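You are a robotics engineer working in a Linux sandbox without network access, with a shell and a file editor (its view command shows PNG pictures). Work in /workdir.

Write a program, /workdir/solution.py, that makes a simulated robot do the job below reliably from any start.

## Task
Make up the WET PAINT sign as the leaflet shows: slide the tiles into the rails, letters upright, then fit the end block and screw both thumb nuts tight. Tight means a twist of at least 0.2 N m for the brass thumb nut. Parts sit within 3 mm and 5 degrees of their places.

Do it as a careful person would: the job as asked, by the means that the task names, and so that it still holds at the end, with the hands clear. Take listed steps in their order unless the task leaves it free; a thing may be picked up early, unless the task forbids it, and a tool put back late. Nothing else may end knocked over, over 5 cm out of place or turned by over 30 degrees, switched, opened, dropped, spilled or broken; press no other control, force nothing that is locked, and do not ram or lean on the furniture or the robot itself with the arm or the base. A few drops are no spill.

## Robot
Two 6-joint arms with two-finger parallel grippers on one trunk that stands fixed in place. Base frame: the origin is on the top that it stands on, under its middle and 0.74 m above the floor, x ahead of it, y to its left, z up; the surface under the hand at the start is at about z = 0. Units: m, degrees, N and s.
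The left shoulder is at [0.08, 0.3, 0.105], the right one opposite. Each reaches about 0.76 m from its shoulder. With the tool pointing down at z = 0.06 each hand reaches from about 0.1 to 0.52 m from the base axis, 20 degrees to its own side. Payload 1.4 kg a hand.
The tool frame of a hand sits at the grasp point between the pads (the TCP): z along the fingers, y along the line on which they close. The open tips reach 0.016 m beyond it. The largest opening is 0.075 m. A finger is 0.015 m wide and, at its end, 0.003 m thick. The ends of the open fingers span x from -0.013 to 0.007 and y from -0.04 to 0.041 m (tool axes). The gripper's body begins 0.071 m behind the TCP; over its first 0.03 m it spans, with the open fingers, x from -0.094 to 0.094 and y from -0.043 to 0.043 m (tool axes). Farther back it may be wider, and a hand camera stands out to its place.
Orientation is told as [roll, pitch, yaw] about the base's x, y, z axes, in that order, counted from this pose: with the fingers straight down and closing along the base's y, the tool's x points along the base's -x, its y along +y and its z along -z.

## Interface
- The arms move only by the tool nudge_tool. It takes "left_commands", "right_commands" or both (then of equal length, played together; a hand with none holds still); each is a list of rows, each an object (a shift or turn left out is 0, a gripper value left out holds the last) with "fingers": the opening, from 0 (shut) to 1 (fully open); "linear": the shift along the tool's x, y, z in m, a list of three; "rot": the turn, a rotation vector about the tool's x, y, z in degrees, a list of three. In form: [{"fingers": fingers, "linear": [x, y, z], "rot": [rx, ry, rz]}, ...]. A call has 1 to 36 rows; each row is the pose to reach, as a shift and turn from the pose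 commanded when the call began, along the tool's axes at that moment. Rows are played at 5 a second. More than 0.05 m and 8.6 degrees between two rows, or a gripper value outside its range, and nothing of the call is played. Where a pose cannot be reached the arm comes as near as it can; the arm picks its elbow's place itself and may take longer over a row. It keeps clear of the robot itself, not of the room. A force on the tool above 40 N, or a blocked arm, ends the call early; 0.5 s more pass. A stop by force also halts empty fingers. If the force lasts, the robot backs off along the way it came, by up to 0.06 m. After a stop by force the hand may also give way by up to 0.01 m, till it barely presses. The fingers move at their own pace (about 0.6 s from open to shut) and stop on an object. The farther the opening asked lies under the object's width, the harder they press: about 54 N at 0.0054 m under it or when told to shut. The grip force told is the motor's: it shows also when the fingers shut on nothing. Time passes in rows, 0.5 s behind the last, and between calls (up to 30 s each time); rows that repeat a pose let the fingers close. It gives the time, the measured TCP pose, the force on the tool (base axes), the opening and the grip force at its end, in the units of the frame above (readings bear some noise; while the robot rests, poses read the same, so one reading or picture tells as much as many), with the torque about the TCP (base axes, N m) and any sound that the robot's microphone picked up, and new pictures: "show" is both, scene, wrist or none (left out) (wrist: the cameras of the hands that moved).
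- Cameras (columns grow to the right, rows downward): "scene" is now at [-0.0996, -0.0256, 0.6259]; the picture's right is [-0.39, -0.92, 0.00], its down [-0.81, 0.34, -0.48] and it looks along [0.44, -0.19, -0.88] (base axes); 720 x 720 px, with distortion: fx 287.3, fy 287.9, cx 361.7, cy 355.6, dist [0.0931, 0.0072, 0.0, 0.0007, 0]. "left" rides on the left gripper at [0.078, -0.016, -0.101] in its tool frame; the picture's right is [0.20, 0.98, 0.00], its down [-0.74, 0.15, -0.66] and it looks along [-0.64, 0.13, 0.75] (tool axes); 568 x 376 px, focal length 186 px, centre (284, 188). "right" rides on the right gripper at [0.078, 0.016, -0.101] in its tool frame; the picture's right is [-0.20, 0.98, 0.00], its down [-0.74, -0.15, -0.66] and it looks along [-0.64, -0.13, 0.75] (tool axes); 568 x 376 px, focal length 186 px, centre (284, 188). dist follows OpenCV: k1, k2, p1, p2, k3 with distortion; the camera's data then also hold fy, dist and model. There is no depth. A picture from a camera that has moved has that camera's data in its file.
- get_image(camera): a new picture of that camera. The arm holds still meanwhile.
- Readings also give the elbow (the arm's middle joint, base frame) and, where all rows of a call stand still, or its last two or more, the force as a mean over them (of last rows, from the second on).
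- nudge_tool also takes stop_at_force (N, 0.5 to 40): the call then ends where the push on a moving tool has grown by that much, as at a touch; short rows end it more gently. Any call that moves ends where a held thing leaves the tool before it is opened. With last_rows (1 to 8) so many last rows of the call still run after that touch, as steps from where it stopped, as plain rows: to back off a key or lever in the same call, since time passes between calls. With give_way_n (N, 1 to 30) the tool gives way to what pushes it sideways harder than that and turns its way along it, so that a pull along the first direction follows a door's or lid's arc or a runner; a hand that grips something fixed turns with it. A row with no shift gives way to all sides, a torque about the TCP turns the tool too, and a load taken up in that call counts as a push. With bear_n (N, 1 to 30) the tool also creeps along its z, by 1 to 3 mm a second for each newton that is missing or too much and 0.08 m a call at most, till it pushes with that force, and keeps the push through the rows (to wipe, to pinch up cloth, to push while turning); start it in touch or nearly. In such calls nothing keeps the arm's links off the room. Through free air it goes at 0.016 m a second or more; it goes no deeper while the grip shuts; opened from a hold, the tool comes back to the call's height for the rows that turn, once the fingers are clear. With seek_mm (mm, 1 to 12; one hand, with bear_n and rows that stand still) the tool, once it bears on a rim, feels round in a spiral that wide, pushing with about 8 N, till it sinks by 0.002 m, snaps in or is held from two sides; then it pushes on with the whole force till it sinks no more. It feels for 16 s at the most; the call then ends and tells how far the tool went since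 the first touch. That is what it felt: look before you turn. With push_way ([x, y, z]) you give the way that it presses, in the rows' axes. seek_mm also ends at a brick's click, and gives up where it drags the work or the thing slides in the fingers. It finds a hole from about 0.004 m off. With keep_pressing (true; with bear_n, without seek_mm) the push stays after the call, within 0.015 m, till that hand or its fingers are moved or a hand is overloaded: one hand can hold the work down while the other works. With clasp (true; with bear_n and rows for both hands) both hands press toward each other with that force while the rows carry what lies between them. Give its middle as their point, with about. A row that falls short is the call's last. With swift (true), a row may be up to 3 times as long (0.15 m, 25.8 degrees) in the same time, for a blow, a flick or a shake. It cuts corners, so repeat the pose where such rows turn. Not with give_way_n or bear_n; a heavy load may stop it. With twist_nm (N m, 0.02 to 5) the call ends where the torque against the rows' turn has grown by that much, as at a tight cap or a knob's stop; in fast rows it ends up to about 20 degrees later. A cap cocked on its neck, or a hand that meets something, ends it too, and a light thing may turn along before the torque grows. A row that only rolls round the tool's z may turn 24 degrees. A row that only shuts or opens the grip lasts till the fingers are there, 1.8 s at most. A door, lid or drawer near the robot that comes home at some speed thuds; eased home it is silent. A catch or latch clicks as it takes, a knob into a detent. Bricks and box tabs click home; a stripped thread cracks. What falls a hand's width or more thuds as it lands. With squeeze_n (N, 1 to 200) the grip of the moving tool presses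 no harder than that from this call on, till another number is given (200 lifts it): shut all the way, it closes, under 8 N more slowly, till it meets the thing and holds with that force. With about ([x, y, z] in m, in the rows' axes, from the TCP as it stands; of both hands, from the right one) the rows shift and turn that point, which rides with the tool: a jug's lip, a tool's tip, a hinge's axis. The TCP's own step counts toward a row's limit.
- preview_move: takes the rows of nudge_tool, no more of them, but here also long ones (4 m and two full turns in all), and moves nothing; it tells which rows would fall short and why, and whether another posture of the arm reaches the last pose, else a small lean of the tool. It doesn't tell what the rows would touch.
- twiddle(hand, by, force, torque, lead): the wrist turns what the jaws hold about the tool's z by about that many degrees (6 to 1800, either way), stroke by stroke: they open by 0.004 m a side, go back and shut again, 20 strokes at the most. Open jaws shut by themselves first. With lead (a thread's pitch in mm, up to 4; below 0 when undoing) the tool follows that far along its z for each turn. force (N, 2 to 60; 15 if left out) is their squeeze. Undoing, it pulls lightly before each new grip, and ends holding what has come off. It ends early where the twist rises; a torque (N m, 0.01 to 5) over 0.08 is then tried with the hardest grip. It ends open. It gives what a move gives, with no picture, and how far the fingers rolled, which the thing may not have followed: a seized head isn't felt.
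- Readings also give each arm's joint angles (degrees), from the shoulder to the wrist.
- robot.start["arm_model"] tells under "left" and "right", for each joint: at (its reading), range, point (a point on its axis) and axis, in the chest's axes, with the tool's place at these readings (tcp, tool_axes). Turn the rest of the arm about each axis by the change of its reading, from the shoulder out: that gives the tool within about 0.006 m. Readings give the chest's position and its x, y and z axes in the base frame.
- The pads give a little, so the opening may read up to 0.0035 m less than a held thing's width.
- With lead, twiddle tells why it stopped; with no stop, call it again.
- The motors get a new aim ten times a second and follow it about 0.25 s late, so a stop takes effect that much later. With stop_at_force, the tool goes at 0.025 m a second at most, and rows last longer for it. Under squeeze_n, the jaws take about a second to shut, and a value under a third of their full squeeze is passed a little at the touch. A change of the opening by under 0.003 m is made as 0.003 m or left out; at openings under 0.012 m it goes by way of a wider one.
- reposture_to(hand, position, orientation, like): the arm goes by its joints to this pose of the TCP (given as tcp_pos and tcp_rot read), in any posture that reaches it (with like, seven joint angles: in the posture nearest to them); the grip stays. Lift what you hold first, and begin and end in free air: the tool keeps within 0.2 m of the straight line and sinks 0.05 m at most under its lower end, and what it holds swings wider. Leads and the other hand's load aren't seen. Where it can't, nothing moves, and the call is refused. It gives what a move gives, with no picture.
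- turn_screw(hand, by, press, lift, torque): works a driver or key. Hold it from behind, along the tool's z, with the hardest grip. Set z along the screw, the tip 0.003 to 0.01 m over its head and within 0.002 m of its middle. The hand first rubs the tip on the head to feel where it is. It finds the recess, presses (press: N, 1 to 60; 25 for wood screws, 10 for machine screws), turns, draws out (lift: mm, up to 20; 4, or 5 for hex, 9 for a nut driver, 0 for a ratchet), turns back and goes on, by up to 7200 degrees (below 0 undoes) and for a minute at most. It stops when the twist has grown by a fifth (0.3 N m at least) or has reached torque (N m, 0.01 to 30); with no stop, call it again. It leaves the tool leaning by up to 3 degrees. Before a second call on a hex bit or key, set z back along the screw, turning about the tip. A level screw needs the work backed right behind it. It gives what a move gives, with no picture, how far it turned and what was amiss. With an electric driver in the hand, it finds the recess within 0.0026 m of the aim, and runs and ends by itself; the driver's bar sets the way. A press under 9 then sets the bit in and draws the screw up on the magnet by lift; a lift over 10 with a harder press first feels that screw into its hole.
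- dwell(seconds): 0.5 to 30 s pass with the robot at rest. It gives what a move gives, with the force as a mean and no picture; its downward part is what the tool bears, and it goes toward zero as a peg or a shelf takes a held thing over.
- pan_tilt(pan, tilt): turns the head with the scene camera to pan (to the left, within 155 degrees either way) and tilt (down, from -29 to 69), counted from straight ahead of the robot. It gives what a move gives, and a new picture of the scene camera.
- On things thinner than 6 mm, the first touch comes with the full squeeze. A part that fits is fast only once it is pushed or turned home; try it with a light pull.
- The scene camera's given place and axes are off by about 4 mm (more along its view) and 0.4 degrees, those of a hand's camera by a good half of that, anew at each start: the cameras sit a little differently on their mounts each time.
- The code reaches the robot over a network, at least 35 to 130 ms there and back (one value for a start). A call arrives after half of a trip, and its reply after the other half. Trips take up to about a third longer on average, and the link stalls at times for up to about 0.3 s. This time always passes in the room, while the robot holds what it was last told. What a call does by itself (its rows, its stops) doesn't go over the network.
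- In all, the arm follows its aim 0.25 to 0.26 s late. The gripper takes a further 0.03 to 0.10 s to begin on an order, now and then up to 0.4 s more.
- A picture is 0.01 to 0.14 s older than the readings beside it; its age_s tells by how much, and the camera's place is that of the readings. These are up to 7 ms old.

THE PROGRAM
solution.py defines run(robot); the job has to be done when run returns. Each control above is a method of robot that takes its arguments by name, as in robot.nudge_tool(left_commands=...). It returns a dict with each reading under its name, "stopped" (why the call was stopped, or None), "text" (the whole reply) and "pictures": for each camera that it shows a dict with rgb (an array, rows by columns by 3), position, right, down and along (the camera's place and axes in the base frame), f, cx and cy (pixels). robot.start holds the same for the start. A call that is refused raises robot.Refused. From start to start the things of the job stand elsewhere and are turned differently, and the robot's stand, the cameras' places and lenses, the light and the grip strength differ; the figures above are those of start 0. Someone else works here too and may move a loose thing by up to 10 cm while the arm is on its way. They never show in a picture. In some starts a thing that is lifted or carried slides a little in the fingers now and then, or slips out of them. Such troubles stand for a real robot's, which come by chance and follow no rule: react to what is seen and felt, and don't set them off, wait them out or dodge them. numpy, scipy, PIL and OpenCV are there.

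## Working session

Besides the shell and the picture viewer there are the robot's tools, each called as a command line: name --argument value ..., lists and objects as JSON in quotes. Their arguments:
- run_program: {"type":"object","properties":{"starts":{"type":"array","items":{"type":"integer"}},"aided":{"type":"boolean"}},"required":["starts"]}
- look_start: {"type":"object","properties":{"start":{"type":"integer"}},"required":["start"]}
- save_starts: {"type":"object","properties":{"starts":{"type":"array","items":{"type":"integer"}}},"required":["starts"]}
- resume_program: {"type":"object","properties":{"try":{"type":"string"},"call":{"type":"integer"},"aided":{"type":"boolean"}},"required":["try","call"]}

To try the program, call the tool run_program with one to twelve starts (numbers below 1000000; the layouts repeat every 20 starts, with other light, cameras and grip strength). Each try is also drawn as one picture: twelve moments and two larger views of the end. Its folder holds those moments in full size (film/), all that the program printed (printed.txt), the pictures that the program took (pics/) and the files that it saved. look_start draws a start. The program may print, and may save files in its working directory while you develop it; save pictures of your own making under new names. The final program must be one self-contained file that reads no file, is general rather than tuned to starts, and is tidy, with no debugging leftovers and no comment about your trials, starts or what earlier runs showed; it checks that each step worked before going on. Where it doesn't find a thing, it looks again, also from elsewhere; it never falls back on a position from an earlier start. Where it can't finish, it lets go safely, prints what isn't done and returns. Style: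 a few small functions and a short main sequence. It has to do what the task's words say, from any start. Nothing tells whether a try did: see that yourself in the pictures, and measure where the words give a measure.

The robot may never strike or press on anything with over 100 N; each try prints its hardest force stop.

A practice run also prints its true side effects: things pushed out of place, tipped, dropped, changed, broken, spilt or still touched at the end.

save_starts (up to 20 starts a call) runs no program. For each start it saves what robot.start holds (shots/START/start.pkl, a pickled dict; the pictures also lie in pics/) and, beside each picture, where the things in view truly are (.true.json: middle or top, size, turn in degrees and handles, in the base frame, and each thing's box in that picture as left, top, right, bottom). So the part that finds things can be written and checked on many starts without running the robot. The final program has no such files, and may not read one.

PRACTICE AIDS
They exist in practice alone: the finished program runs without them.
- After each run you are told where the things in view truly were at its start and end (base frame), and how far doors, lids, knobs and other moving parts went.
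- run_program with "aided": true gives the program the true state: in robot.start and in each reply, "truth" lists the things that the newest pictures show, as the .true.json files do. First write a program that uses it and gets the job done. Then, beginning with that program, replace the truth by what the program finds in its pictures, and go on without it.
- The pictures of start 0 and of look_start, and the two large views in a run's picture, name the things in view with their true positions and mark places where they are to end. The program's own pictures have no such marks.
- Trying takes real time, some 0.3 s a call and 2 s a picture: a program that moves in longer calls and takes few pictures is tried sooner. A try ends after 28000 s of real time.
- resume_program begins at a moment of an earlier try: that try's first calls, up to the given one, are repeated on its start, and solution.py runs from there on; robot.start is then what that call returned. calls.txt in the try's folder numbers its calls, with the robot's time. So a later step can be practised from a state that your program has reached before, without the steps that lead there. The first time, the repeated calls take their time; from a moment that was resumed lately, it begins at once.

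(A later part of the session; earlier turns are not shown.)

```bash
cd /workdir && grep -v "stops so far" runs/060_start611/out.txt | tail -80 | cut -c1-220
```

```text
 L100 c631 r [-0.1 -0.4  0.  -0.  -0.   0. ] >board:0.66 @[136.9  74.6  28.4   0.1]
   stroke twist 0.07
 L101 c638 r [ 0.4  0.3 -0.2 -0.1 -0.1  0. ] >board:0.68 @[136.9  74.6  27.9   0. ]
   stroke twist 0.12
 L102 c645 r [ 0.   0.6 -0.2 -0.  -0.   0. ] >board:0.67 @[136.8  74.6  27.3   0.1]
   stroke twist -0.04
  wring 0.44/0.08
 L103 c658 r [-0.6 -0.6  0.   0.1  0.2 -0.1] >board:0.66 @[136.8  74.5  26.9   0.1]
   stroke twist 0.07
  wring 0.52/0.08
 L104 c668 r [ 0.3  0.3  0.3 -0.  -0.1  0.1] >nut:0.97 @[137.   74.4  27.5  -0. ]
== a thumb nut t=1228 call [668]
 plan nut [ 208. -448.    4.] right turn 180 lean 0 op 42 0 calls 4
 L105 c674 r [-0.5  1.3  0.4 -0.   0.   0. ] >nut:0.66
 L106 c676 r [ 0.  -0.7 -0.1 -0.   0.  -0. ] board:0.48 >nut:0.66
 L107 c686 r [-0.2  0.6 -0.2 -0.  -0.2  0.1] >board:0.62 held [-0.6 -0.1 -0.  -0.  -0.   0. ] 0.77 @[133.7 -72.9  50.6   0. ] @[133.7 -72.9  50.6   0. ]
 L108 c688 r [-0.1 -0.2 -0.1 -0.1  0.  -0. ] >board:0.61 held [-0.5 -0.5 -0.  -0.  -0.   0. ] 0.90 @[136.  -74.4  42.5  -0.2] @[136.  -74.4  42.5  -0.2]
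 L109 c690 r [ 0.3 -0.1 -0.  -0.   0.  -0. ] >board:0.53 held [ 0.4  0.6 -0.   0.  -0.   0. ] 1.00 @[137.9 -74.9  39.4  -0.4] @[137.9 -74.9  39.4  -0.4]
   settle left [-2.2 -0.5 -3.6 -0.1  0.4 -0.1] 5
   !! call 700 ["right hand out of reach, : row 8 (row 8: the robot's body; short by 0.0 m and 3.0 degrees)"]
   effort 1
   effort 2
 L110 c701 r [ 0.1 -0.4  0.3  0.1  0.1 -0. ] board:0.46 held [ 0.3 -1.  -0.  -0.  -0.   0. ] 0.96 @[139.2 -73.2  36.8 -36.1] @[139.2 -73.2  36.8 -36.1]
   !! call 702 ["right hand out of reach, : row 1 (row 1: the robot's body; short by 0.001 m and 5.0 degrees)"]
 L111 c704 r [ 0.3  0.1 -0.1 -0.1 -0.2  0. ] >board:0.59 held [-0.4  0.6 -0.   0.  -0.   0. ] 0.80 @[136.5 -73.9  42.2  -0.6] @[136.5 -73.9  42.2  -0.6]
 L112 c706 r [-0.3 -0.  -0.3 -0.   0.1  0.1] >board:0.52 held [ 0.1  0.1 -0.  -0.  -0.   0. ] 0.71 @[138.2 -75.2  36.5  -0.6] @[138.2 -75.2  36.5  -0.6]
 L113 c711 r [ 0.4  0.   0.1  0.1 -0.  -0.2] >board:0.56 held [ 0.3  0.2 -0.  -0.  -0.   0. ] 1.00 @[139.3 -74.3  39.4  -0.4] @[139.3 -74.3  39.4  -0.4]
   settle left [-1.2 -0.4 -3.6 -0.1  0.5 -0.1] 5
   !! call 717 ["right hand out of reach, : row 6 (row 6: the robot's body; short by 0.0 m and 3.0 degrees)"]
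 L114 c718 r [-0.6 -0.2  0.1 -0.  -0.   0.2]  held [ 0.2 -0.5 -0.  -0.  -0.   0. ] 0.96 @[139.8 -75.2  36.5 -26.8] @[139.8 -75.2  36.5 -26.8]
   !! call 719 ["right hand out of reach, : row 1 (row 1: the robot's body; short by 0.0 m and 5.0 degrees)"]
 L115 c721 r [ 0.3  0.8  0.1  0.1  0.  -0.1] >board:0.63 held [-0.9  0.6 -0.   0.  -0.   0. ] 0.96 @[127.5 -69.   37.   -0.4] @[127.5 -69.   37.   -0.4]
 L116 c723 r [-0.2 -0.2  0.1 -0.   0.   0. ] >board:0.62 held [ 0.4 -0.1 -0.  -0.  -0.  -0. ] 1.00 @[127.3 -68.2  33.3  -0.4] @[127.3 -68.2  33.3  -0.4]
   settle left [-7.  -1.9  1.9  0.2 -0.2  0.1] 12
 L117 c736 r [ 0.6  0.5 -0.3  0.1 -0.1 -0. ] >board:0.62 held [ 0.2  0.8 -0.   0.  -0.   0. ] 0.90 @[131.4 -68.3  37.3  -0.1] @[131.4 -68.3  37.3  -0.1]
   settle left [-2.7 -0.4 -3.4 -0.3  0.4  0.2] 5
   !! call 749 ["right hand out of reach, : row 6 (row 6: the robot's body; short by 0.0 m and 3.0 degrees)"]
 L118 c750 r [-0.8 -1.3  0.4 -0.1  0.   0.1]  held [-0.3 -1.6 -0.  -0.  -0.  -0. ] 0.93 @[138.4 -71.5  36.2 -26.1] @[138.4 -71.5  36.2 -26.1]
   !! call 751 ["right hand out of reach, : row 1 (row 1: the robot's body; short by 0.001 m and 5.0 degrees)"]
 L119 c753 r [ 0.6 -0.6 -0.2 -0.2  0.  -0.3] >board:0.60 held [ 0.   0.9 -0.   0.  -0.  -0. ] 0.96 @[137.  -70.9  36.7  -1.5] @[137.  -70.9  36.7  -1.5]
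 L120 c755 r [ 0.1 -0.1  0.2  0.  -0.   0. ] >board:0.54 held [ 0.3  0.1 -0.   0.  -0.  -0. ] 1.00 @[136.9 -70.8  36.7  -1.2] @[136.9 -70.8  36.7  -1.2]
   settle left [-0.9 -0.5  8.4 -0.1  0.2  0.1] 12
 L121 c768 r [ 0.1  1.3 -0.2  0.1 -0.   0.3] >board:0.52 held [ 0.  -0.1 -0.  -0.  -0.   0. ] 0.90 @[135.3 -74.8  30.9   0.2] @[135.3 -74.8  30.9   0.2]
   settle left [-1.3 -1.   8.5 -0.1  0.1 -0. ] 12
   settle left [-1.2 -1.   1.9 -0.  -0.  -0. ] 5
   !! call 786 ["right hand out of reach, : row 6 (row 6: the robot's body; short by 0.0 m and 6.0 degrees)"]
 L122 c787 r [-0.5 -0.1  0.9  0.2 -0.1  0. ]  held [-0.1 -0.7 -0.  -0.  -0.   0. ] 1.00 @[135.  -74.7  30.4 -24. ] @[135.  -74.7  30.4 -24. ]
   !! call 788 ['stopped in row 1 (right hand): the force on the tool passed its limit at 40 N (the readings are from after the stop); the commanded pose is now the measured one']
a thumb nut: stopped in row 1 (right hand): the force on the tool passed its limit at 40 N (the readings are from after the stop); the commanded pose is now the measured one
 S123 board[293, -134, 0]:0.75 nut[187, -242, 30]:0.61 tray:0.47 tray:0.31
 strokes right lean 8 [210.  12.]
 L124 c807 r [-0.7 -0.8 -1.4  0.  -0.1 -0.1] >board:0.69 @[134.9 -74.7  30.5   0. ]
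   stroke twist 0.08
 L125 c815 r [-0.3 -0.1 -0.4 -0.1 -0.1 -0.2] >board:0.66 @[136.3 -74.6  31.3  -0.3]
   stroke twist -0.04
 L126 c823 r [ 0.2 -0.   0.2  0.1 -0.   0. ] >board:0.68 @[136.3 -74.6  30.8  -0.2]
   stroke twist 0.11
 L127 c831 r [-1.1  1.  -0.1  0.  -0.  -0.1] >board:0.68 @[136.3 -74.5  30.3  -0.3]
   stroke twist 0.11
 L128 c838 r [ 0.3 -0.4  0.  -0.1  0.1  0.1] >board:0.66 @[136.2 -74.5  29.7  -0.2]
   stroke twist 0.02
 L129 c846 r [-0.5  0.5  0.5 -0.  -0.  -0. ] >board:0.67 @[136.2 -74.4  28.9  -0.2]
   stroke twist 0.08
 L130 c854 r [-0.7 -0.2 -0.4 -0.1  0.1  0. ] >board:0.66 @[136.2 -74.6  28.3  -0.2]
   stroke twist 0.1
 L131 c862 r [-0.4  0.2 -0.   0.   0.1  0. ] >board:0.65 @[136.2 -74.4  27.7  -0.2]
   stroke twist 0.08
 L132 c870 r [ 0.6  0.  -0.   0.1 -0.1  0. ] >board:0.66 @[136.3 -74.5  27.5  -0.2]
   stroke twist 0.08
 L133 c878 r [-0.3  0.   0.1 -0.1  0.   0. ] >board:0.66 @[136.2 -74.6  26.9  -0.2]
   stroke twist 0.05
 L134 c886 r [ 0.  -0.2 -0.1  0.   0.   0. ] >board:0.66 @[136.4 -74.4  26.7  -0.1]
   stroke twist -0.05
  wring 0.33/0.08
 L135 c903 r [-0.6  0.5  0.2 -0.   0.  -0.1] >board:0.64 @[136.3 -74.5  26.2  -0.3]
   stroke twist -0.06
  wring 0.43/0.08
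 L136 c915 r [ 0.8  0.8 -0.2  0.1 -0.1  0.4] >nut:0.89 @[136.6 -74.5  27.    0. ]
The sign is made up.
END t=1760 calls 923 real 1462
```

```bash
cd /workdir && ls runs/060_start611 | head -20; ls runs/060_start611 | wc -l; cat tmp/o.py; sed -n '695,725p' runs/060_start611/calls.txt | cut -c1-200
```

```text
calls.pkl
calls.txt
film
film.png
o001.jpg
o002.jpg
o003.jpg
o004.jpg
o005.jpg
o006.jpg
o007.jpg
o008.jpg
o009.jpg
o010.jpg
o011.jpg
o012.jpg
o013.jpg
o014.jpg
o015.jpg
o016.jpg
144
import cv2,sys,numpy as np,glob
run=glob.glob(f'/workdir/runs/{sys.argv[1]}*')[0]; sc=float(sys.argv[2]); nc=int(sys.argv[3]); ims=[]; crop=None
for a in sys.argv[4:]:
    if ',' in a: crop=[int(v)*2 for v in a.split(',')]; continue
    im=cv2.imread(sorted(glob.glob(f'{run}/o{int(a):02d}.*')+glob.glob(f'{run}/o{int(a):03d}.*'))[0])
    if crop: im=im[crop[1]:crop[1]+crop[3],crop[0]:crop[0]+crop[2]]
    im=cv2.resize(im,None,fx=sc,fy=sc,interpolation=cv2.INTER_AREA if sc<1 else cv2.INTER_NEAREST); cv2.putText(im,a,(5,22),0,0.7,(0,255,255),2); ims.append(im)
while len(ims)%nc: ims.append(ims[0]*0)
cv2.imwrite('/workdir/tmp/v.png',np.vstack([np.hstack(ims[k:k+nc]) for k in range(0,len(ims),nc)]))
695 1267.8 s nudge_tool
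696 1268.6 s nudge_tool
697 1269.4 s nudge_tool
698 1270.3 s nudge_tool
699 1271.1 s nudge_tool
700 1273.5 s nudge_tool
701 1273.7 s get_image
702 1282.5 s nudge_tool
703 1286.2 s nudge_tool
704 1286.3 s get_image
705 1289.8 s nudge_tool
706 1289.9 s get_image
707 1293.2 s nudge_tool
708 1294.0 s nudge_tool
709 1294.8 s nudge_tool
710 1295.7 s nudge_tool
711 1295.8 s get_image
712 1299.2 s nudge_tool
713 1300.0 s nudge_tool
714 1300.9 s nudge_tool
715 1301.7 s nudge_tool
716 1302.5 s nudge_tool
717 1304.4 s nudge_tool
718 1304.5 s get_image
719 1308.2 s nudge_tool
720 1311.4 s nudge_tool
721 1311.5 s get_image
722 1314.9 s nudge_tool
723 1315.0 s get_image
724 1318.3 s nudge_tool
725 1319.1 s nudge_tool
```

```bash
cd /workdir && python3 tmp/o.py 060_start611 1 3 110 111 114 115 116 117 118 120 121 2>&1 | tail -3
```

```text
(no output)
```

```bash
cd /workdir && python3 tmp/o.py 060_start611 0.5 3 110 111 114 115 116 117 118 120 121 2>&1 | tail -3
```

```text
(no output)
```

View /workdir/tmp/v.png

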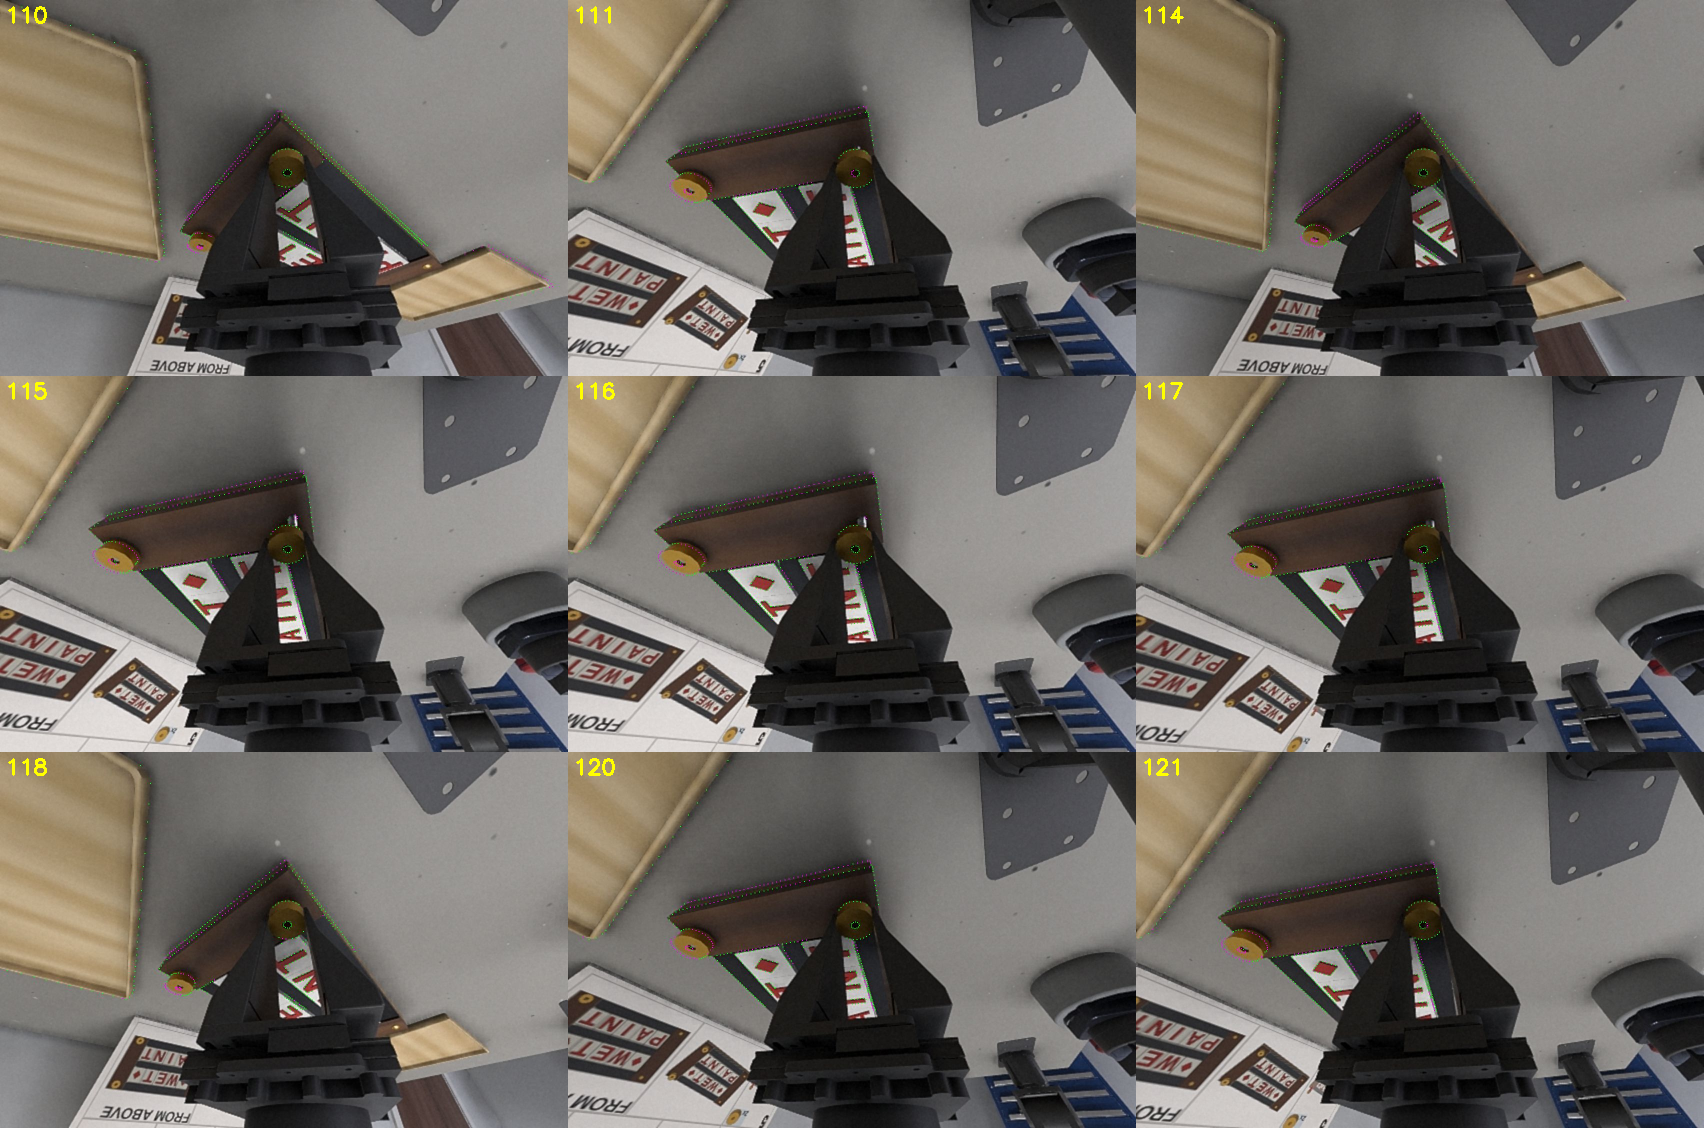

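```bash
cd /workdir && for s in 600 618; do echo "## $s"; grep -v "stops so far" runs/060_start$s/out.txt | awk '/== the end block/{f=1} /== a thumb nut/{f=0} f' | cut -c1-200; done
```

```text
## 600
== the end block t=715 call [430]
 plan block [ 386. -669.    4.] right turn 90 lean 16 op 56 1 calls 6
 L71 c439 r [-1.2 -0.5 -1.   0.1 -0.1 -0. ] >block:0.77
 L72 c441 r [-0.2 -0.6  0.3  0.   0.  -0. ] >block:0.77
 L73 c451 r [-0.1 -0.3 -0.9  0.1  0.1  0. ] >board:0.99 held [ 1.   0.8 -2.   0.1  0.1 -0.1] 0.93 @[ 135.7    1.5   50.6 -180. ] @[ 135.7    1.5   50.6 -180. ]
 L74 c453 r [-0.2  0.1 -0.2  0.   0.  -0. ] >board:1.00 held [-0.4  0.1 -0.   0.1  0.   0.1] 0.90 @[ 134.7    0.5   41.6 -180. ] @[ 134.7    0.5   41.6 -180. ]
   settle left [-1.2 -0.6 -1.8 -0.3  0.2  0.1] 12
 L75 c466 r [-0.2  0.8 -0.1 -0.  -0.   0.1] >board:1.00 held [ 0.1  0.  -0.1 -0.  -0.  -0.1] 0.93 @[ 139.2    0.9   41.1 -179.8] @[ 139.2    0.9   41.1 -179.8]
   settle left [-0.8 -0.9 -4.2 -0.3  0.3 -0. ] 5
 L76 c475 r [ 0.4 -0.9  0.1  0.  -0.  -0.1] >board:1.00 held [ 0.1  0.1 -0.   0.1  0.2 -0.1] 0.93 @[136.2   0.3  46.2 179.9] @[136.2   0.3  46.2 179.9]
 L77 c477 r [-0.  -0.2  0.4  0.  -0.   0. ] >board:1.00 nut:0.55 held [ 0.1  0.   0.  -0.   0.1  0.1] 0.90 @[134.9   0.8  39.2 179.9] @[134.9   0.8  39.2 179.9]
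 L78 c481 r [ 0.2  0.5 -0.2  0.  -0.   0. ] >board:0.99 nut:0.48 held [ 0.2 -0.4  0.2  0.  -0.1 -0. ] 0.91 @[ 137.7    1.2   38.7 -179.9] @[ 137.7    1.2   38.7 -179.9]
   settle left [ 0.1  0.4 -4.4 -0.1  0.1  0.1] 5
 L79 c490 r [-0.8  0.8 -0.  -0.  -0.   0.1] >board:0.99 held [-0.2  0.7  0.   0.1  0.2 -0.1] 0.92 @[ 136.6    2.1   47.6 -179.8] @[ 136.6    2.1   47.6 -179.8]
 L80 c492 r [ 0.3 -0.1  0.2 -0.  -0.  -0.1] >board:0.99 nut:0.47 held [-0.1 -0.3  0.  -0.1  0.   0.1] 0.95 @[ 137.2    1.    42.3 -179.8] @[ 137.2    1.    42.3 -179.8]
   settle left [-0.2 -0.4 -0.9 -0.   0.2 -0.2] 12
 L81 c505 r [ 0.4 -1.  -0.3  0.  -0.  -0.1] >board:0.99 held [ 0.1  0.1 -0.3  0.1  0.   0.1] 0.93 @[137.5  -2.   40.6 179.9] @[137.5  -2.   40.6 179.9]
   settle left [-0.8 -0.1 -1.4 -0.1  0.1 -0. ] 12
   settle left [-0.7 -0.6 -3.9 -0.2  0.3 -0.1] 5
 L82 c524 r [-0.3  0.1  0.2 -0.  -0.   0. ] >board:0.99 held [ 0.1  0.   0.1 -0.1  0.2  0. ] 0.93 @[ 135.8   -0.    47.2 -179.9] @[ 135.8   -0.    47.2 -179.9]
 L83 c526 r [ 0.1  0.1  0.1  0.  -0.  -0. ] >board:0.99 held [-0.1  0.   0.  -0.   0.  -0.1] 0.93 @[ 137.6   -0.5   44.2 -179.8] @[ 137.6   -0.5   44.2 -179.8]
 L84 c537 r [ 0.2  0.5  0.1  0.  -0.   0. ] >board:1.00 nut:0.53 held [ 0.  -0.2 -0.1 -0.1  0.1  0.1] 0.91 @[138.5   0.4  39.8 179.9] @[138.5   0.4  39.8 179.9]
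   settle left [-0.5  0.  -4.2 -0.2  0.3  0.1] 5
 L85 c548 r [-0.2 -0.4 -0.2 -0.   0.  -0. ] >board:1.00 nut:0.52 held [-0.2  0.1  0.3  0.1  0.2 -0. ] 0.91 @[134.    1.4  45.4 180. ] @[134.    1.4  45.4 180. ]
 L86 c550 r [-0.1 -0.1  0.3  0.   0.  -0. ] >board:1.00 nut:0.48 held [ 0.2 -0.1 -0.3 -0.  -0.  -0.1] 0.94 @[135.5   0.9  40.8 179.9] @[135.5   0.9  40.8 179.9]
 L87 c557 r [-0.1  0.4  0.1 -0.1 -0.1  0. ] >board:0.99 held [-0.   0.   0.2 -0.  -0.   0. ] 0.93 @[ 136.5   -0.    40.1 -180. ] @[ 136.5   -0.    40.1 -180. ]
   settle left [-0.2 -0.1  2.6  0.1 -0.3  0.1] 5
   settle left [ 0.5  1.1 -3.4 -0.1 -0.1  0.1] 2
   settle left [ 0.5  0.5 -3.1  0.1 -0.3 -0. ] 4
the end block: the right hand does not get to its place
 L88 c573 r [-0.4 -0.1 -0.2  0.   0.1 -0. ]  held [-0.1 -0.6  0.4 -0.2  0.2  0.1] 0.79
 S89 board[303, -218, 0]:0.94 tray:0.80 tray:0.65 nut[253, -556, 4]:0.55 block[386, -664, 4]:0.88
 plan block [ 386. -664.    4.] right turn 90 lean 16 op 56 0 calls 6
 L90 c593 r [ 0.1  1.  -0.5  0.2 -0.3  0. ] 
 LIES 91 block  [ 385. -666.    5.] yaw -97 tilt 1 sup 0.77
 plan block [ 385. -666.    5.] right turn 90 lean 16 op 56 0 calls 6
 L92 c601 r [-0.3  0.8  0.6  0.   0.2 -0. ] >block:0.72
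 L93 c603 r [ 0.1 -0.5  0.3 -0.  -0.1 -0. ] >block:0.72
 L94 c617 r [ 1.1  0.6  0.4 -0.  -0.4 -0.1] >board:0.88 held [ 0.4 -0.8 -1.1  0.2  0.3 -0. ] 0.77 @[143.2  -2.4  50.7   0.1] @[143.2  -2.4  50.7   0.1]
 L95 c619 r [-0.9  0.1 -0.1 -0.1  0.1  0.1] >board:0.84 held [ 0.3  0.   0.2  0.3  0.1 -0.1] 0.57 @[136.7   0.3  40.5   0.1] @[136.7   0.3  40.5   0.1]
 L96 c632 r [ 0.3 -0.3 -0.3  0.  -0.  -0.1] >board:0.83 held [ 0.  -0.1 -0.9  0.5  0.4  0.2] 0.57 @[137.8  -0.5  40.2  -0.3] @[137.8  -0.5  40.2  -0.3]
   settle left [-1.2  0.3 -0.1 -0.1 -0.3  0.1] 12
   settle left [-0.1  0.4 -3.9  0.1  0.1  0. ] 5
 L97 c651 r [ 0.2  0.9  0.2  0.1 -0.1  0.1] >board:0.83 held [-0.   0.1 -0.2 -0.1  1.   0. ] 0.70 @[138.2   0.4  47.2   0.2] @[138.2   0.4  47.2   0.2]
 L98 c653 r [-0.8 -0.4  0.1 -0.1  0.2  0. ] >board:0.82 held [-0.2 -0.1  1.3 -0.5 -0.4 -0.1] 0.59 @[135.4   0.6  39.3   0.4] @[135.4   0.6  39.3   0.4]
 L99 c659 r [ 0.8 -0.4 -0.3  0.1 -0.1 -0.1] >board:0.82 held [ 0.4 -0.  -1.2  0.8  0.6  0. ] 0.55 @[137.8  -2.8  39.5  -0.4] @[137.8  -2.8  39.5  -0.4]
   settle left [ 1.1  0.4  0.6 -0.   0.3 -0.2] 12
   settle left [-0.5  0.1 -4.3 -0.1  0.1 -0.1] 5
 L100 c678 r [ 0.3 -0.6  0.1  0.  -0.  -0.1] >board:0.83 held [ 0.1 -0.3  0.1 -0.8  0.9  0.1] 0.56 @[137.9  -0.8  46.8   0.3] @[137.9  -0.8  46.8   0.3]
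 L101 c680 r [-0.7  0.9  0.2 -0.   0.1  0.1] >board:0.83 held [ 0.1  0.   0.1 -0.3 -0.   0.1] 0.51 @[137.    2.3  38.9   0. ] @[137.    2.3  38.9   0. ]
 L102 c691 r [ 0.7 -0.1 -0.1  0.1 -0.1 -0.1] >board:0.83 held [ 0.1  0.4 -0.6 -0.   0.2  0.1] 0.51 @[137.3   0.4  40.1  -0.2] @[137.3   0.4  40.1  -0.2]
   settle left [ 1.2 -0.3  1.   0.1 -0.5  0. ] 5
 L103 c705 r [-0.2  0.6 -0.3 -0.   0.  -0. ]  @[136.   -0.2  14.1   0.2]
## 618
== the end block t=761 call [450]
 plan block [ 356. -510.    4.] right turn 90 lean 0 op 56 1 calls 4
 L74 c456 r [-0.4 -0.5 -0.1  0.2  0.  -0. ] >block:0.70
 L75 c458 r [-0.1 -0.4  0.   0.  -0.1 -0.1] >block:0.67
 L76 c467 r [ 0.4  0.  -0.2  0.  -0.  -0. ] >board:0.83 held [-0.5  0.  -0.4  0.   0.2  0.1] 0.82 @[137.3   1.5  48.6 179.7] @[137.3   1.5  48.6 179.7]
 L77 c469 r [-0.1 -0.  -0.4 -0.1 -0.   0. ] >board:0.83 held [ 0.2  0.3 -0.5 -0.2 -0.   0. ] 0.81 @[ 137.     0.1   42.3 -179.9] @[ 137.     0.1   42.3 -179.9]
 L78 c479 r [-0.3  0.5  0.3  0.1  0.   0.1] >board:0.83 held [-0.  -0.1  0.5  0.2 -0.  -0.1] 0.81 @[ 137.6   -0.4   39.3 -179.9] @[ 137.6   -0.4   39.3 -179.9]
   settle left [ 0.1  0.5  0.3  0.2 -0.1 -0. ] 5
   settle left [-0.1  0.  -3.5 -0.1  0.   0.1] 2
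   settle left [-0.2  0.1 -3.5  0.2  0.   0.1] 4
the end block: the right hand does not get to its place
 L79 c496 r [-0.4 -0.1  0.4  0.   0.  -0. ]  held [ 0.8 -1.1 -0.  -0.   0.2  0.2] 0.71
 S80 board[309, -89, 0]:0.95 tray:0.82 tray:0.59 nut[203, -235, 0]:0.70 nut[232, -459, 4]:0.70 block[358, -512, 4]:0.90
 plan block [ 358. -512.    4.] right turn 90 lean 0 op 56 1 calls 6
 L81 c515 r [ 0.6 -0.2 -0.3  0.1  0.   0. ] 
 LIES 82 block  [ 357. -510.    5.] yaw -85 tilt 1 sup 0.60
 plan block [ 357. -510.    5.] right turn 90 lean 0 op 56 1 calls 6
 L83 c523 r [-0.2  0.5  0.3  0.  -0.   0. ] >block:0.68
 L84 c525 r [ 0.2  0.2  0.  -0.  -0.   0. ] >block:0.67
 L85 c534 r [ 0.5 -0.1  0.8  0.1 -0.2 -0. ] >board:0.85 held [-0.8  0.5  0.3 -0.5 -0.1 -0. ] 0.79 @[ 137.     4.8   49.5 -179.9] @[ 137.     4.8   49.5 -179.9]
 L86 c536 r [ 0.1  0.4 -0.4  0.   0.   0.1] >board:0.83 held [ 0.4  0.  -0.  -0.1 -0.   0.1] 0.80 @[ 137.3    0.5   41.8 -179.6] @[ 137.3    0.5   41.8 -179.6]
 L87 c540 r [-0.4  0.1 -0.  -0.1 -0.   0. ] >board:0.82 held [-0.1 -0.2 -0.  -0.  -0.  -0. ] 0.79 @[137.5  -0.4  38.9 179.9] @[137.5  -0.4  38.9 179.9]
 L88 c553 r [ 0.5 -0.   0.   0.1  0.1 -0. ] block:0.55 @[ 137.1   -0.    13.6 -180. ]
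```

```bash
cd /workdir && cat src/a_geometry.py src/b_parts.py
```

```text
"""Makes up the WET PAINT sign: tiles into the rails, the end block onto its studs, the thumb nuts tight.

All poses are 4 x 4 matrices in the base frame. The parts are found with the scene camera and then
measured with the hand cameras, by laying their outlines on the edges of the picture. The same
measurements tell how far each hand truly is from where its motors say.
"""
import contextlib
import itertools
import re

import cv2
import numpy as np
from scipy.linalg import block_diag
from scipy.optimize import linear_sum_assignment, linprog
from scipy.spatial import ConvexHull
from scipy.spatial.transform import Rotation

MM = 0.001
inv = np.linalg.inv
norm = np.linalg.norm


class Trouble(Exception):
    """A step that did not work."""


# ---------------------------------------------------------------- poses

def frame(pos=(0, 0, 0), yaw=0.0, pitch=0.0, roll=0.0):
    T = np.eye(4)
    T[:3, :3] = Rotation.from_euler("xyz", [roll, pitch, yaw], degrees=True).as_matrix()
    T[:3, 3] = pos
    return T


def rotation(axes):
    return Rotation.from_matrix(np.transpose(axes)).as_matrix()


def apply(T, points):
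    shift = T[:3, 3] if T.ndim == 2 else T[..., None, :3, 3]
    return np.asarray(points) @ np.swapaxes(T[..., :3, :3], -1, -2) + shift


def yaw_of(T):
    return np.degrees(np.arctan2(T[1, 0], T[0, 0]))


def tilt_of(T):
    return np.degrees(np.arccos(min(1.0, T[2, 2])))


def wrap(degrees, period=360):
    return (degrees + period / 2) % period - period / 2


def nudged(T, twist):
    """T shifted by twist[:3] and turned about its own origin by twist[3:], along the base axes."""
    out = T.copy()
    out[:3, :3] = Rotation.from_rotvec(twist[3:]).as_matrix() @ T[:3, :3]
    out[:3, 3] += twist[:3]
    return out


def twist_between(A, B):
    return np.r_[B[:3, 3] - A[:3, 3], Rotation.from_matrix(B[:3, :3] @ A[:3, :3].T).as_rotvec()]


def raised(T, height):
    return frame((0, 0, height)) @ T


def spread(shift, height, tilt, yaw):
    """Standard deviations of a twist, from millimetres and degrees."""
    return np.r_[np.array([shift, shift, height]) * MM, np.radians([tilt, tilt, yaw])]


def level(shift, yaw):
    """The same for a thing that is known to lie flat."""
    return spread(shift, 0.1, 0.05, yaw)


def independent(*spreads):
    return np.diag(np.concatenate(spreads) ** 2)


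EXACT = np.full(6, 1e-6)


# ---------------------------------------------------------------- the parts (outlines in mm)

TABLE, WOOD, RAIL, BROWN, FACE, FLANK, RED, TRAY, BRASS, STEEL, HOLE, HAND = range(12)
COLOURS = np.array([(165, 165, 160), (195, 145, 85), (50, 52, 56), (80, 50, 35), (235, 235, 232), (165, 165, 160),
                    (185, 35, 40), (220, 190, 125), (200, 150, 40), (170, 170, 175), (30, 22, 16), (45, 45, 45)], float)
DECK, RAIL_TOP, STUD_TOP, BLOCK_HEIGHT = 13.6, 20.8, 38.0, 12.0
STOP_X, RAIL_END, STUD_X, STUD_Y, ROW_Y, TILE_WIDTH = -111.6, 111.5, 137.3, 74.25, 36.1, 44.1
ROWS = (("*WET*", ROW_Y), ("PAINT", -ROW_Y))
STOCK = list(ROWS[0][0] + ROWS[1][0]) + ["block", "nut", "nut", "back"]
# Sections through a finger in the tool's frame: z, the two ends of x, the thickness.
FINGER_CUTS = ((-35, -39.6, 9.4, 12.7), (-20.8, -32.3, 9.4, 7.6), (-2.8, -20.4, 7.1, 4.9),
               (9.2, -11.2, 7.7, 2.5), (16.7, -3.4, 7.7, 0.3))
SYMMETRY = {"back": 180, "*": 180, "I": 180, "N": 180, "block": 180, "nut": 1}


def box(x0, x1, y0, y1):
    return [(x0, y0), (x1, y0), (x1, y1), (x0, y1)]


def disc(x, y, radius, corners=12):
    angles = np.arange(corners) * 2 * np.pi / corners
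    return np.c_[x + radius * np.cos(angles), y + radius * np.sin(angles)]


def stroke(bottom_left, bottom_right, top_left, top_right):
    return [(bottom_left, -18.3), (bottom_right, -18.3), (top_right, 18.3), (top_left, 18.3)]


def stem(left, right):
    return stroke(left, right, left, right)


def with_mirror(*outlines):
    return list(outlines) + [[(-x, y) for x, y in outline] for outline in outlines]


GLYPHS = {
    "*": [[(0, 13.5), (-10.6, 0), (0, -13.5), (10.6, 0)]],
    "W": with_mirror(stroke(7.2, 11.5, 13.4, 18.7), stroke(5.2, 10, -1.2, 2.8)),
    "E": [stem(-15, -7.5), box(-15, 13.8, 12.8, 18.3), box(-15, 12.2, -2.8, 2.8), box(-15, 14.9, -18.3, -12.8)],
    "T": [stem(-3.6, 3.6), box(-15.3, 15.3, 12.8, 18.3)],
    "P": [stem(-15.1, -7.8), [(-8, 18.3), (5, 18.3), (10.5, 16.2), (14, 12.5), (4, 12.8), (-8, 12.8)],
          [(4, 12.8), (14, 12.5), (15.2, 6.5), (7.9, 8.5)], [(7.9, 4.5), (7.9, 8.5), (15.2, 6.5), (13.6, 0), (4, 0.5)],
          [(-8, -5.3), (4, -5.3), (10, -3.5), (13.6, 0), (4, 0.5), (-8, 0.5)]],
    "A": with_mirror(stroke(9.2, 15.2, -1.2, 3.6)) + [box(-8, 8, -8.5, -3.4)],
    "I": [stem(-3.6, 3.6)],
    "N": with_mirror(stem(8.9, 15.4)) + [stroke(7.5, 15.4, -15.4, -7.5)],
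}


def hull_planes(points):
    planes = ConvexHull(points).equations
    return planes[np.unique(planes.round(5), axis=0, return_index=True)[1]]


class Shape:
    """Convex prisms (outline, bottom, top, material of the top, of the sides) and points along their edges.

    A prism that tapers has two outlines. lying is the pose of the prisms, if they do not stand as given.
    """

    def __init__(self, prisms, step=3.0, lying=np.eye(4)):
        self.prisms, self.solids, points, tangents = prisms, [], [], []
        for outline, z0, z1, top, side in prisms:
            rings = np.broadcast_to(outline, (2, *np.shape(outline)[-2:]))
            low, high = (apply(lying, np.c_[ring, np.full(len(ring), z)] * MM) for ring, z in zip(rings, (z0, z1)))
            self.solids.append((hull_planes(np.vstack([low, high])), top, side))
            edges = list(zip(high, np.roll(high, 1, 0)))
            edges += list(zip(low, np.roll(low, 1, 0))) if z1 - z0 > 0.5 else []
            edges += list(zip(low, high)) if z1 - z0 > 3 else []
            for a, b in edges:
                count = max(1, int(norm(b - a) / MM / step))
                points += [a + (b - a) * (k + 0.5) / count for k in range(count)]
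                tangents += [(b - a) / norm(b - a)] * count
        self.points, self.tangents = np.array(points), np.array(tangents)
        self.size = np.r_[2 * abs(self.points[:, :2]).max(0), self.points[:, 2].max()]


def board_shape():
    prisms = [(box(-161, 161, -88.2, 88.2), 0, DECK, WOOD, WOOD),
              (box(-161, STOP_X, -88.2, 88.2), DECK, 24.8, BROWN, BROWN)]
    x0, x1, x2, lead = STOP_X, RAIL_END - 9.2, RAIL_END, 3.2
    for mid, out, z0, z1 in ((6.4, 65.5, DECK, 18.1), (10.5, 61.8, 18.1, RAIL_TOP)):
        rails = [[(x0, -mid), (x1, -mid), (x2, lead - mid), (x2, mid - lead), (x1, mid), (x0, mid)]]
        outer = np.array([(x0, out), (x1, out), (x2, out + lead), (x2, 88.3), (x0, 88.3)])
        rails += [outer * (1, -1), outer]
        prisms += [(rail, z0, z1, RAIL, RAIL) for rail in rails]
    return Shape(prisms + [(disc(STUD_X, s * STUD_Y, 2.8), DECK, STUD_TOP, STEEL, STEEL) for s in (-1, 1)], 4)


def tile_shape(glyph):
    return Shape([(box(-22.1, 22.1, -29.1, 29.1), 0, 3.4, FLANK, FLANK),
                  (box(-22.1, 22.1, -24.1, 24.1), 3.4, 10.6, FACE, FLANK)]
                 + [(outline, 10.6, 12.9, RED, RED) for outline in glyph], 2.5)


def fingers_shape():
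    """The fully open fingers in the tool's frame."""
    prisms, levels = [], [cut[0] for cut in FINGER_CUTS]
    for side in (-1, 1):
        rings = [box(x0, x1, side * 37.5, side * (37.5 + thick)) for _, x0, x1, thick in FINGER_CUTS]
        prisms += [(rings[k:k + 2], *levels[k:k + 2], RAIL, RAIL) for k in range(len(levels) - 1)]
    shape = Shape(prisms, 1.5)
    lengthwise = abs(shape.tangents[:, 2]) > 0.3
    shape.points, shape.tangents = shape.points[lengthwise], shape.tangents[lengthwise]
    return shape


SHAPES = {letter: tile_shape(glyph) for letter, glyph in GLYPHS.items()}
SHAPES["board"], SHAPES["fingers"], SHAPES["blank"] = board_shape(), fingers_shape(), tile_shape([])
SHAPES["block"] = Shape([(box(-24.2, 24.2, -88, 88), 0, BLOCK_HEIGHT, BROWN, BROWN)]
                        + [(disc(0, s * STUD_Y, 3.5), BLOCK_HEIGHT, BLOCK_HEIGHT + 0.05, HOLE, HOLE) for s in (-1, 1)])
SHAPES["back"] = Shape([(box(-22.1, 22.1, -24.1, 24.1), 2.3, 9.5, FLANK, FLANK),
                        (box(-22.1, 22.1, -29.1, 29.1), 9.5, 12.9, FACE, FLANK)], 2.5)
SHAPES["shadow"] = Shape([(box(-2.1, 2.1, -88, 88), 0, 0.05, HOLE, HOLE)])
SHAPES["nut"] = Shape([(disc(0, 0, 6.5), 0, 3.8, BRASS, BRASS), (disc(0, 0, 13.15, 32), 3.8, 13.8, BRASS, BRASS),
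                       (disc(0, 0, 2.9), 13.8, 13.85, HOLE, HOLE)])
SHAPES["upturned nut"] = Shape([(disc(0, 0, 13.15, 32), 0, 10, BRASS, BRASS), (disc(0, 0, 6.5), 10, 13.8, BRASS, BRASS),
                                (disc(0, 0, 2.9), 13.8, 13.85, HOLE, HOLE)])
SHAPES["standing nut"] = Shape(SHAPES["nut"].prisms + [(disc(0, 0, 2.9), -0.05, 0, HOLE, HOLE)],
                               lying=frame((0, -8.8 * MM, 13.15 * MM), roll=-90))
SHAPES["leaflet"] = Shape([([box(0, 193, -210, 210), box(134, 136, -210, 210)], 0, 265, FACE, FACE)], 8)
SHAPES["tray"] = Shape([(box(-115, 115, -140, 140), 0, 4, TRAY, TRAY)]
                       + [(box(s * 111, s * 115, -140, 140), 4, 13, TRAY, TRAY) for s in (-1, 1)]
                       + [(box(-115, 115, s * 136, s * 140), 4, 13, TRAY, TRAY) for s in (-1, 1)], 12)


class Thing:
    """A part, where it is believed to be, and the doubt that has arisen about that since it was last measured."""

    def __init__(self, kind, pose=np.eye(4)):
        self.kind, self.shape, self.pose = kind, SHAPES[kind], pose
        self.doubt = level(5, 3)

    def correct(self, twist):
        self.pose = nudged(self.pose, twist)

    def foot(self, share, count):
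        """A grid of points over this share of its underside, in its own frame."""
        steps = np.linspace(-0.5, 0.5, count)
        return np.array(list(itertools.product(steps, steps, [0]))) * self.shape.size * share


def apart(one, other):
    return norm(one.pose[:2, 3] - other.pose[:2, 3])


def joined(base, parts):
    """The shape of a thing with the parts that lie on it."""
    prisms = list(base.shape.prisms)
    for part in parts:
        T = inv(base.pose) @ part.pose
        x, y, z = T[:3, 3] / MM
        prisms += [(outline @ T[:2, :2].T + (x, y), z0 + z, z1 + z, top, side)
                   for outline, z0, z1, top, side in part.shape.prisms]
    return Shape(prisms, 4)


def cast(origin, targets, bodies):
    """Material met by the ray to each target, and at which share of the way; bodies are (pose, solids)."""
    depth, stuff = np.full(len(targets), np.inf), np.full(len(targets), TABLE)
    for T, solids in bodies:
        start, rays = apply(inv(T), origin), (targets - origin) @ T[:3, :3]
        for planes, top, side in solids:
            slope = rays @ planes[:, :3].T
            t = -(planes[:, :3] @ start + planes[:, 3]) / np.where(slope == 0, 1e-12, slope)
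            enter = np.where(slope < 0, t, -np.inf)
            near = enter.max(1)
            hit = (near < np.where(slope >= 0, t, np.inf).min(1)) & (near > 0) & (near < depth)
            depth[hit] = near[hit]
            stuff[hit] = np.where(planes[enter[hit].argmax(1), 2] > 0.9, top, side)
    return stuff, depth


def clearance(points, things):
    """How far each point is at least from the things; below zero inside one."""
    gap = np.full(points.shape[:-1], np.inf)
    for thing in things:
        own = apply(inv(thing.pose), points)
        for planes, _, _ in thing.shape.solids:
            gap = np.minimum(gap, (own @ planes[:, :3].T + planes[:, 3]).max(-1))
    return gap
```

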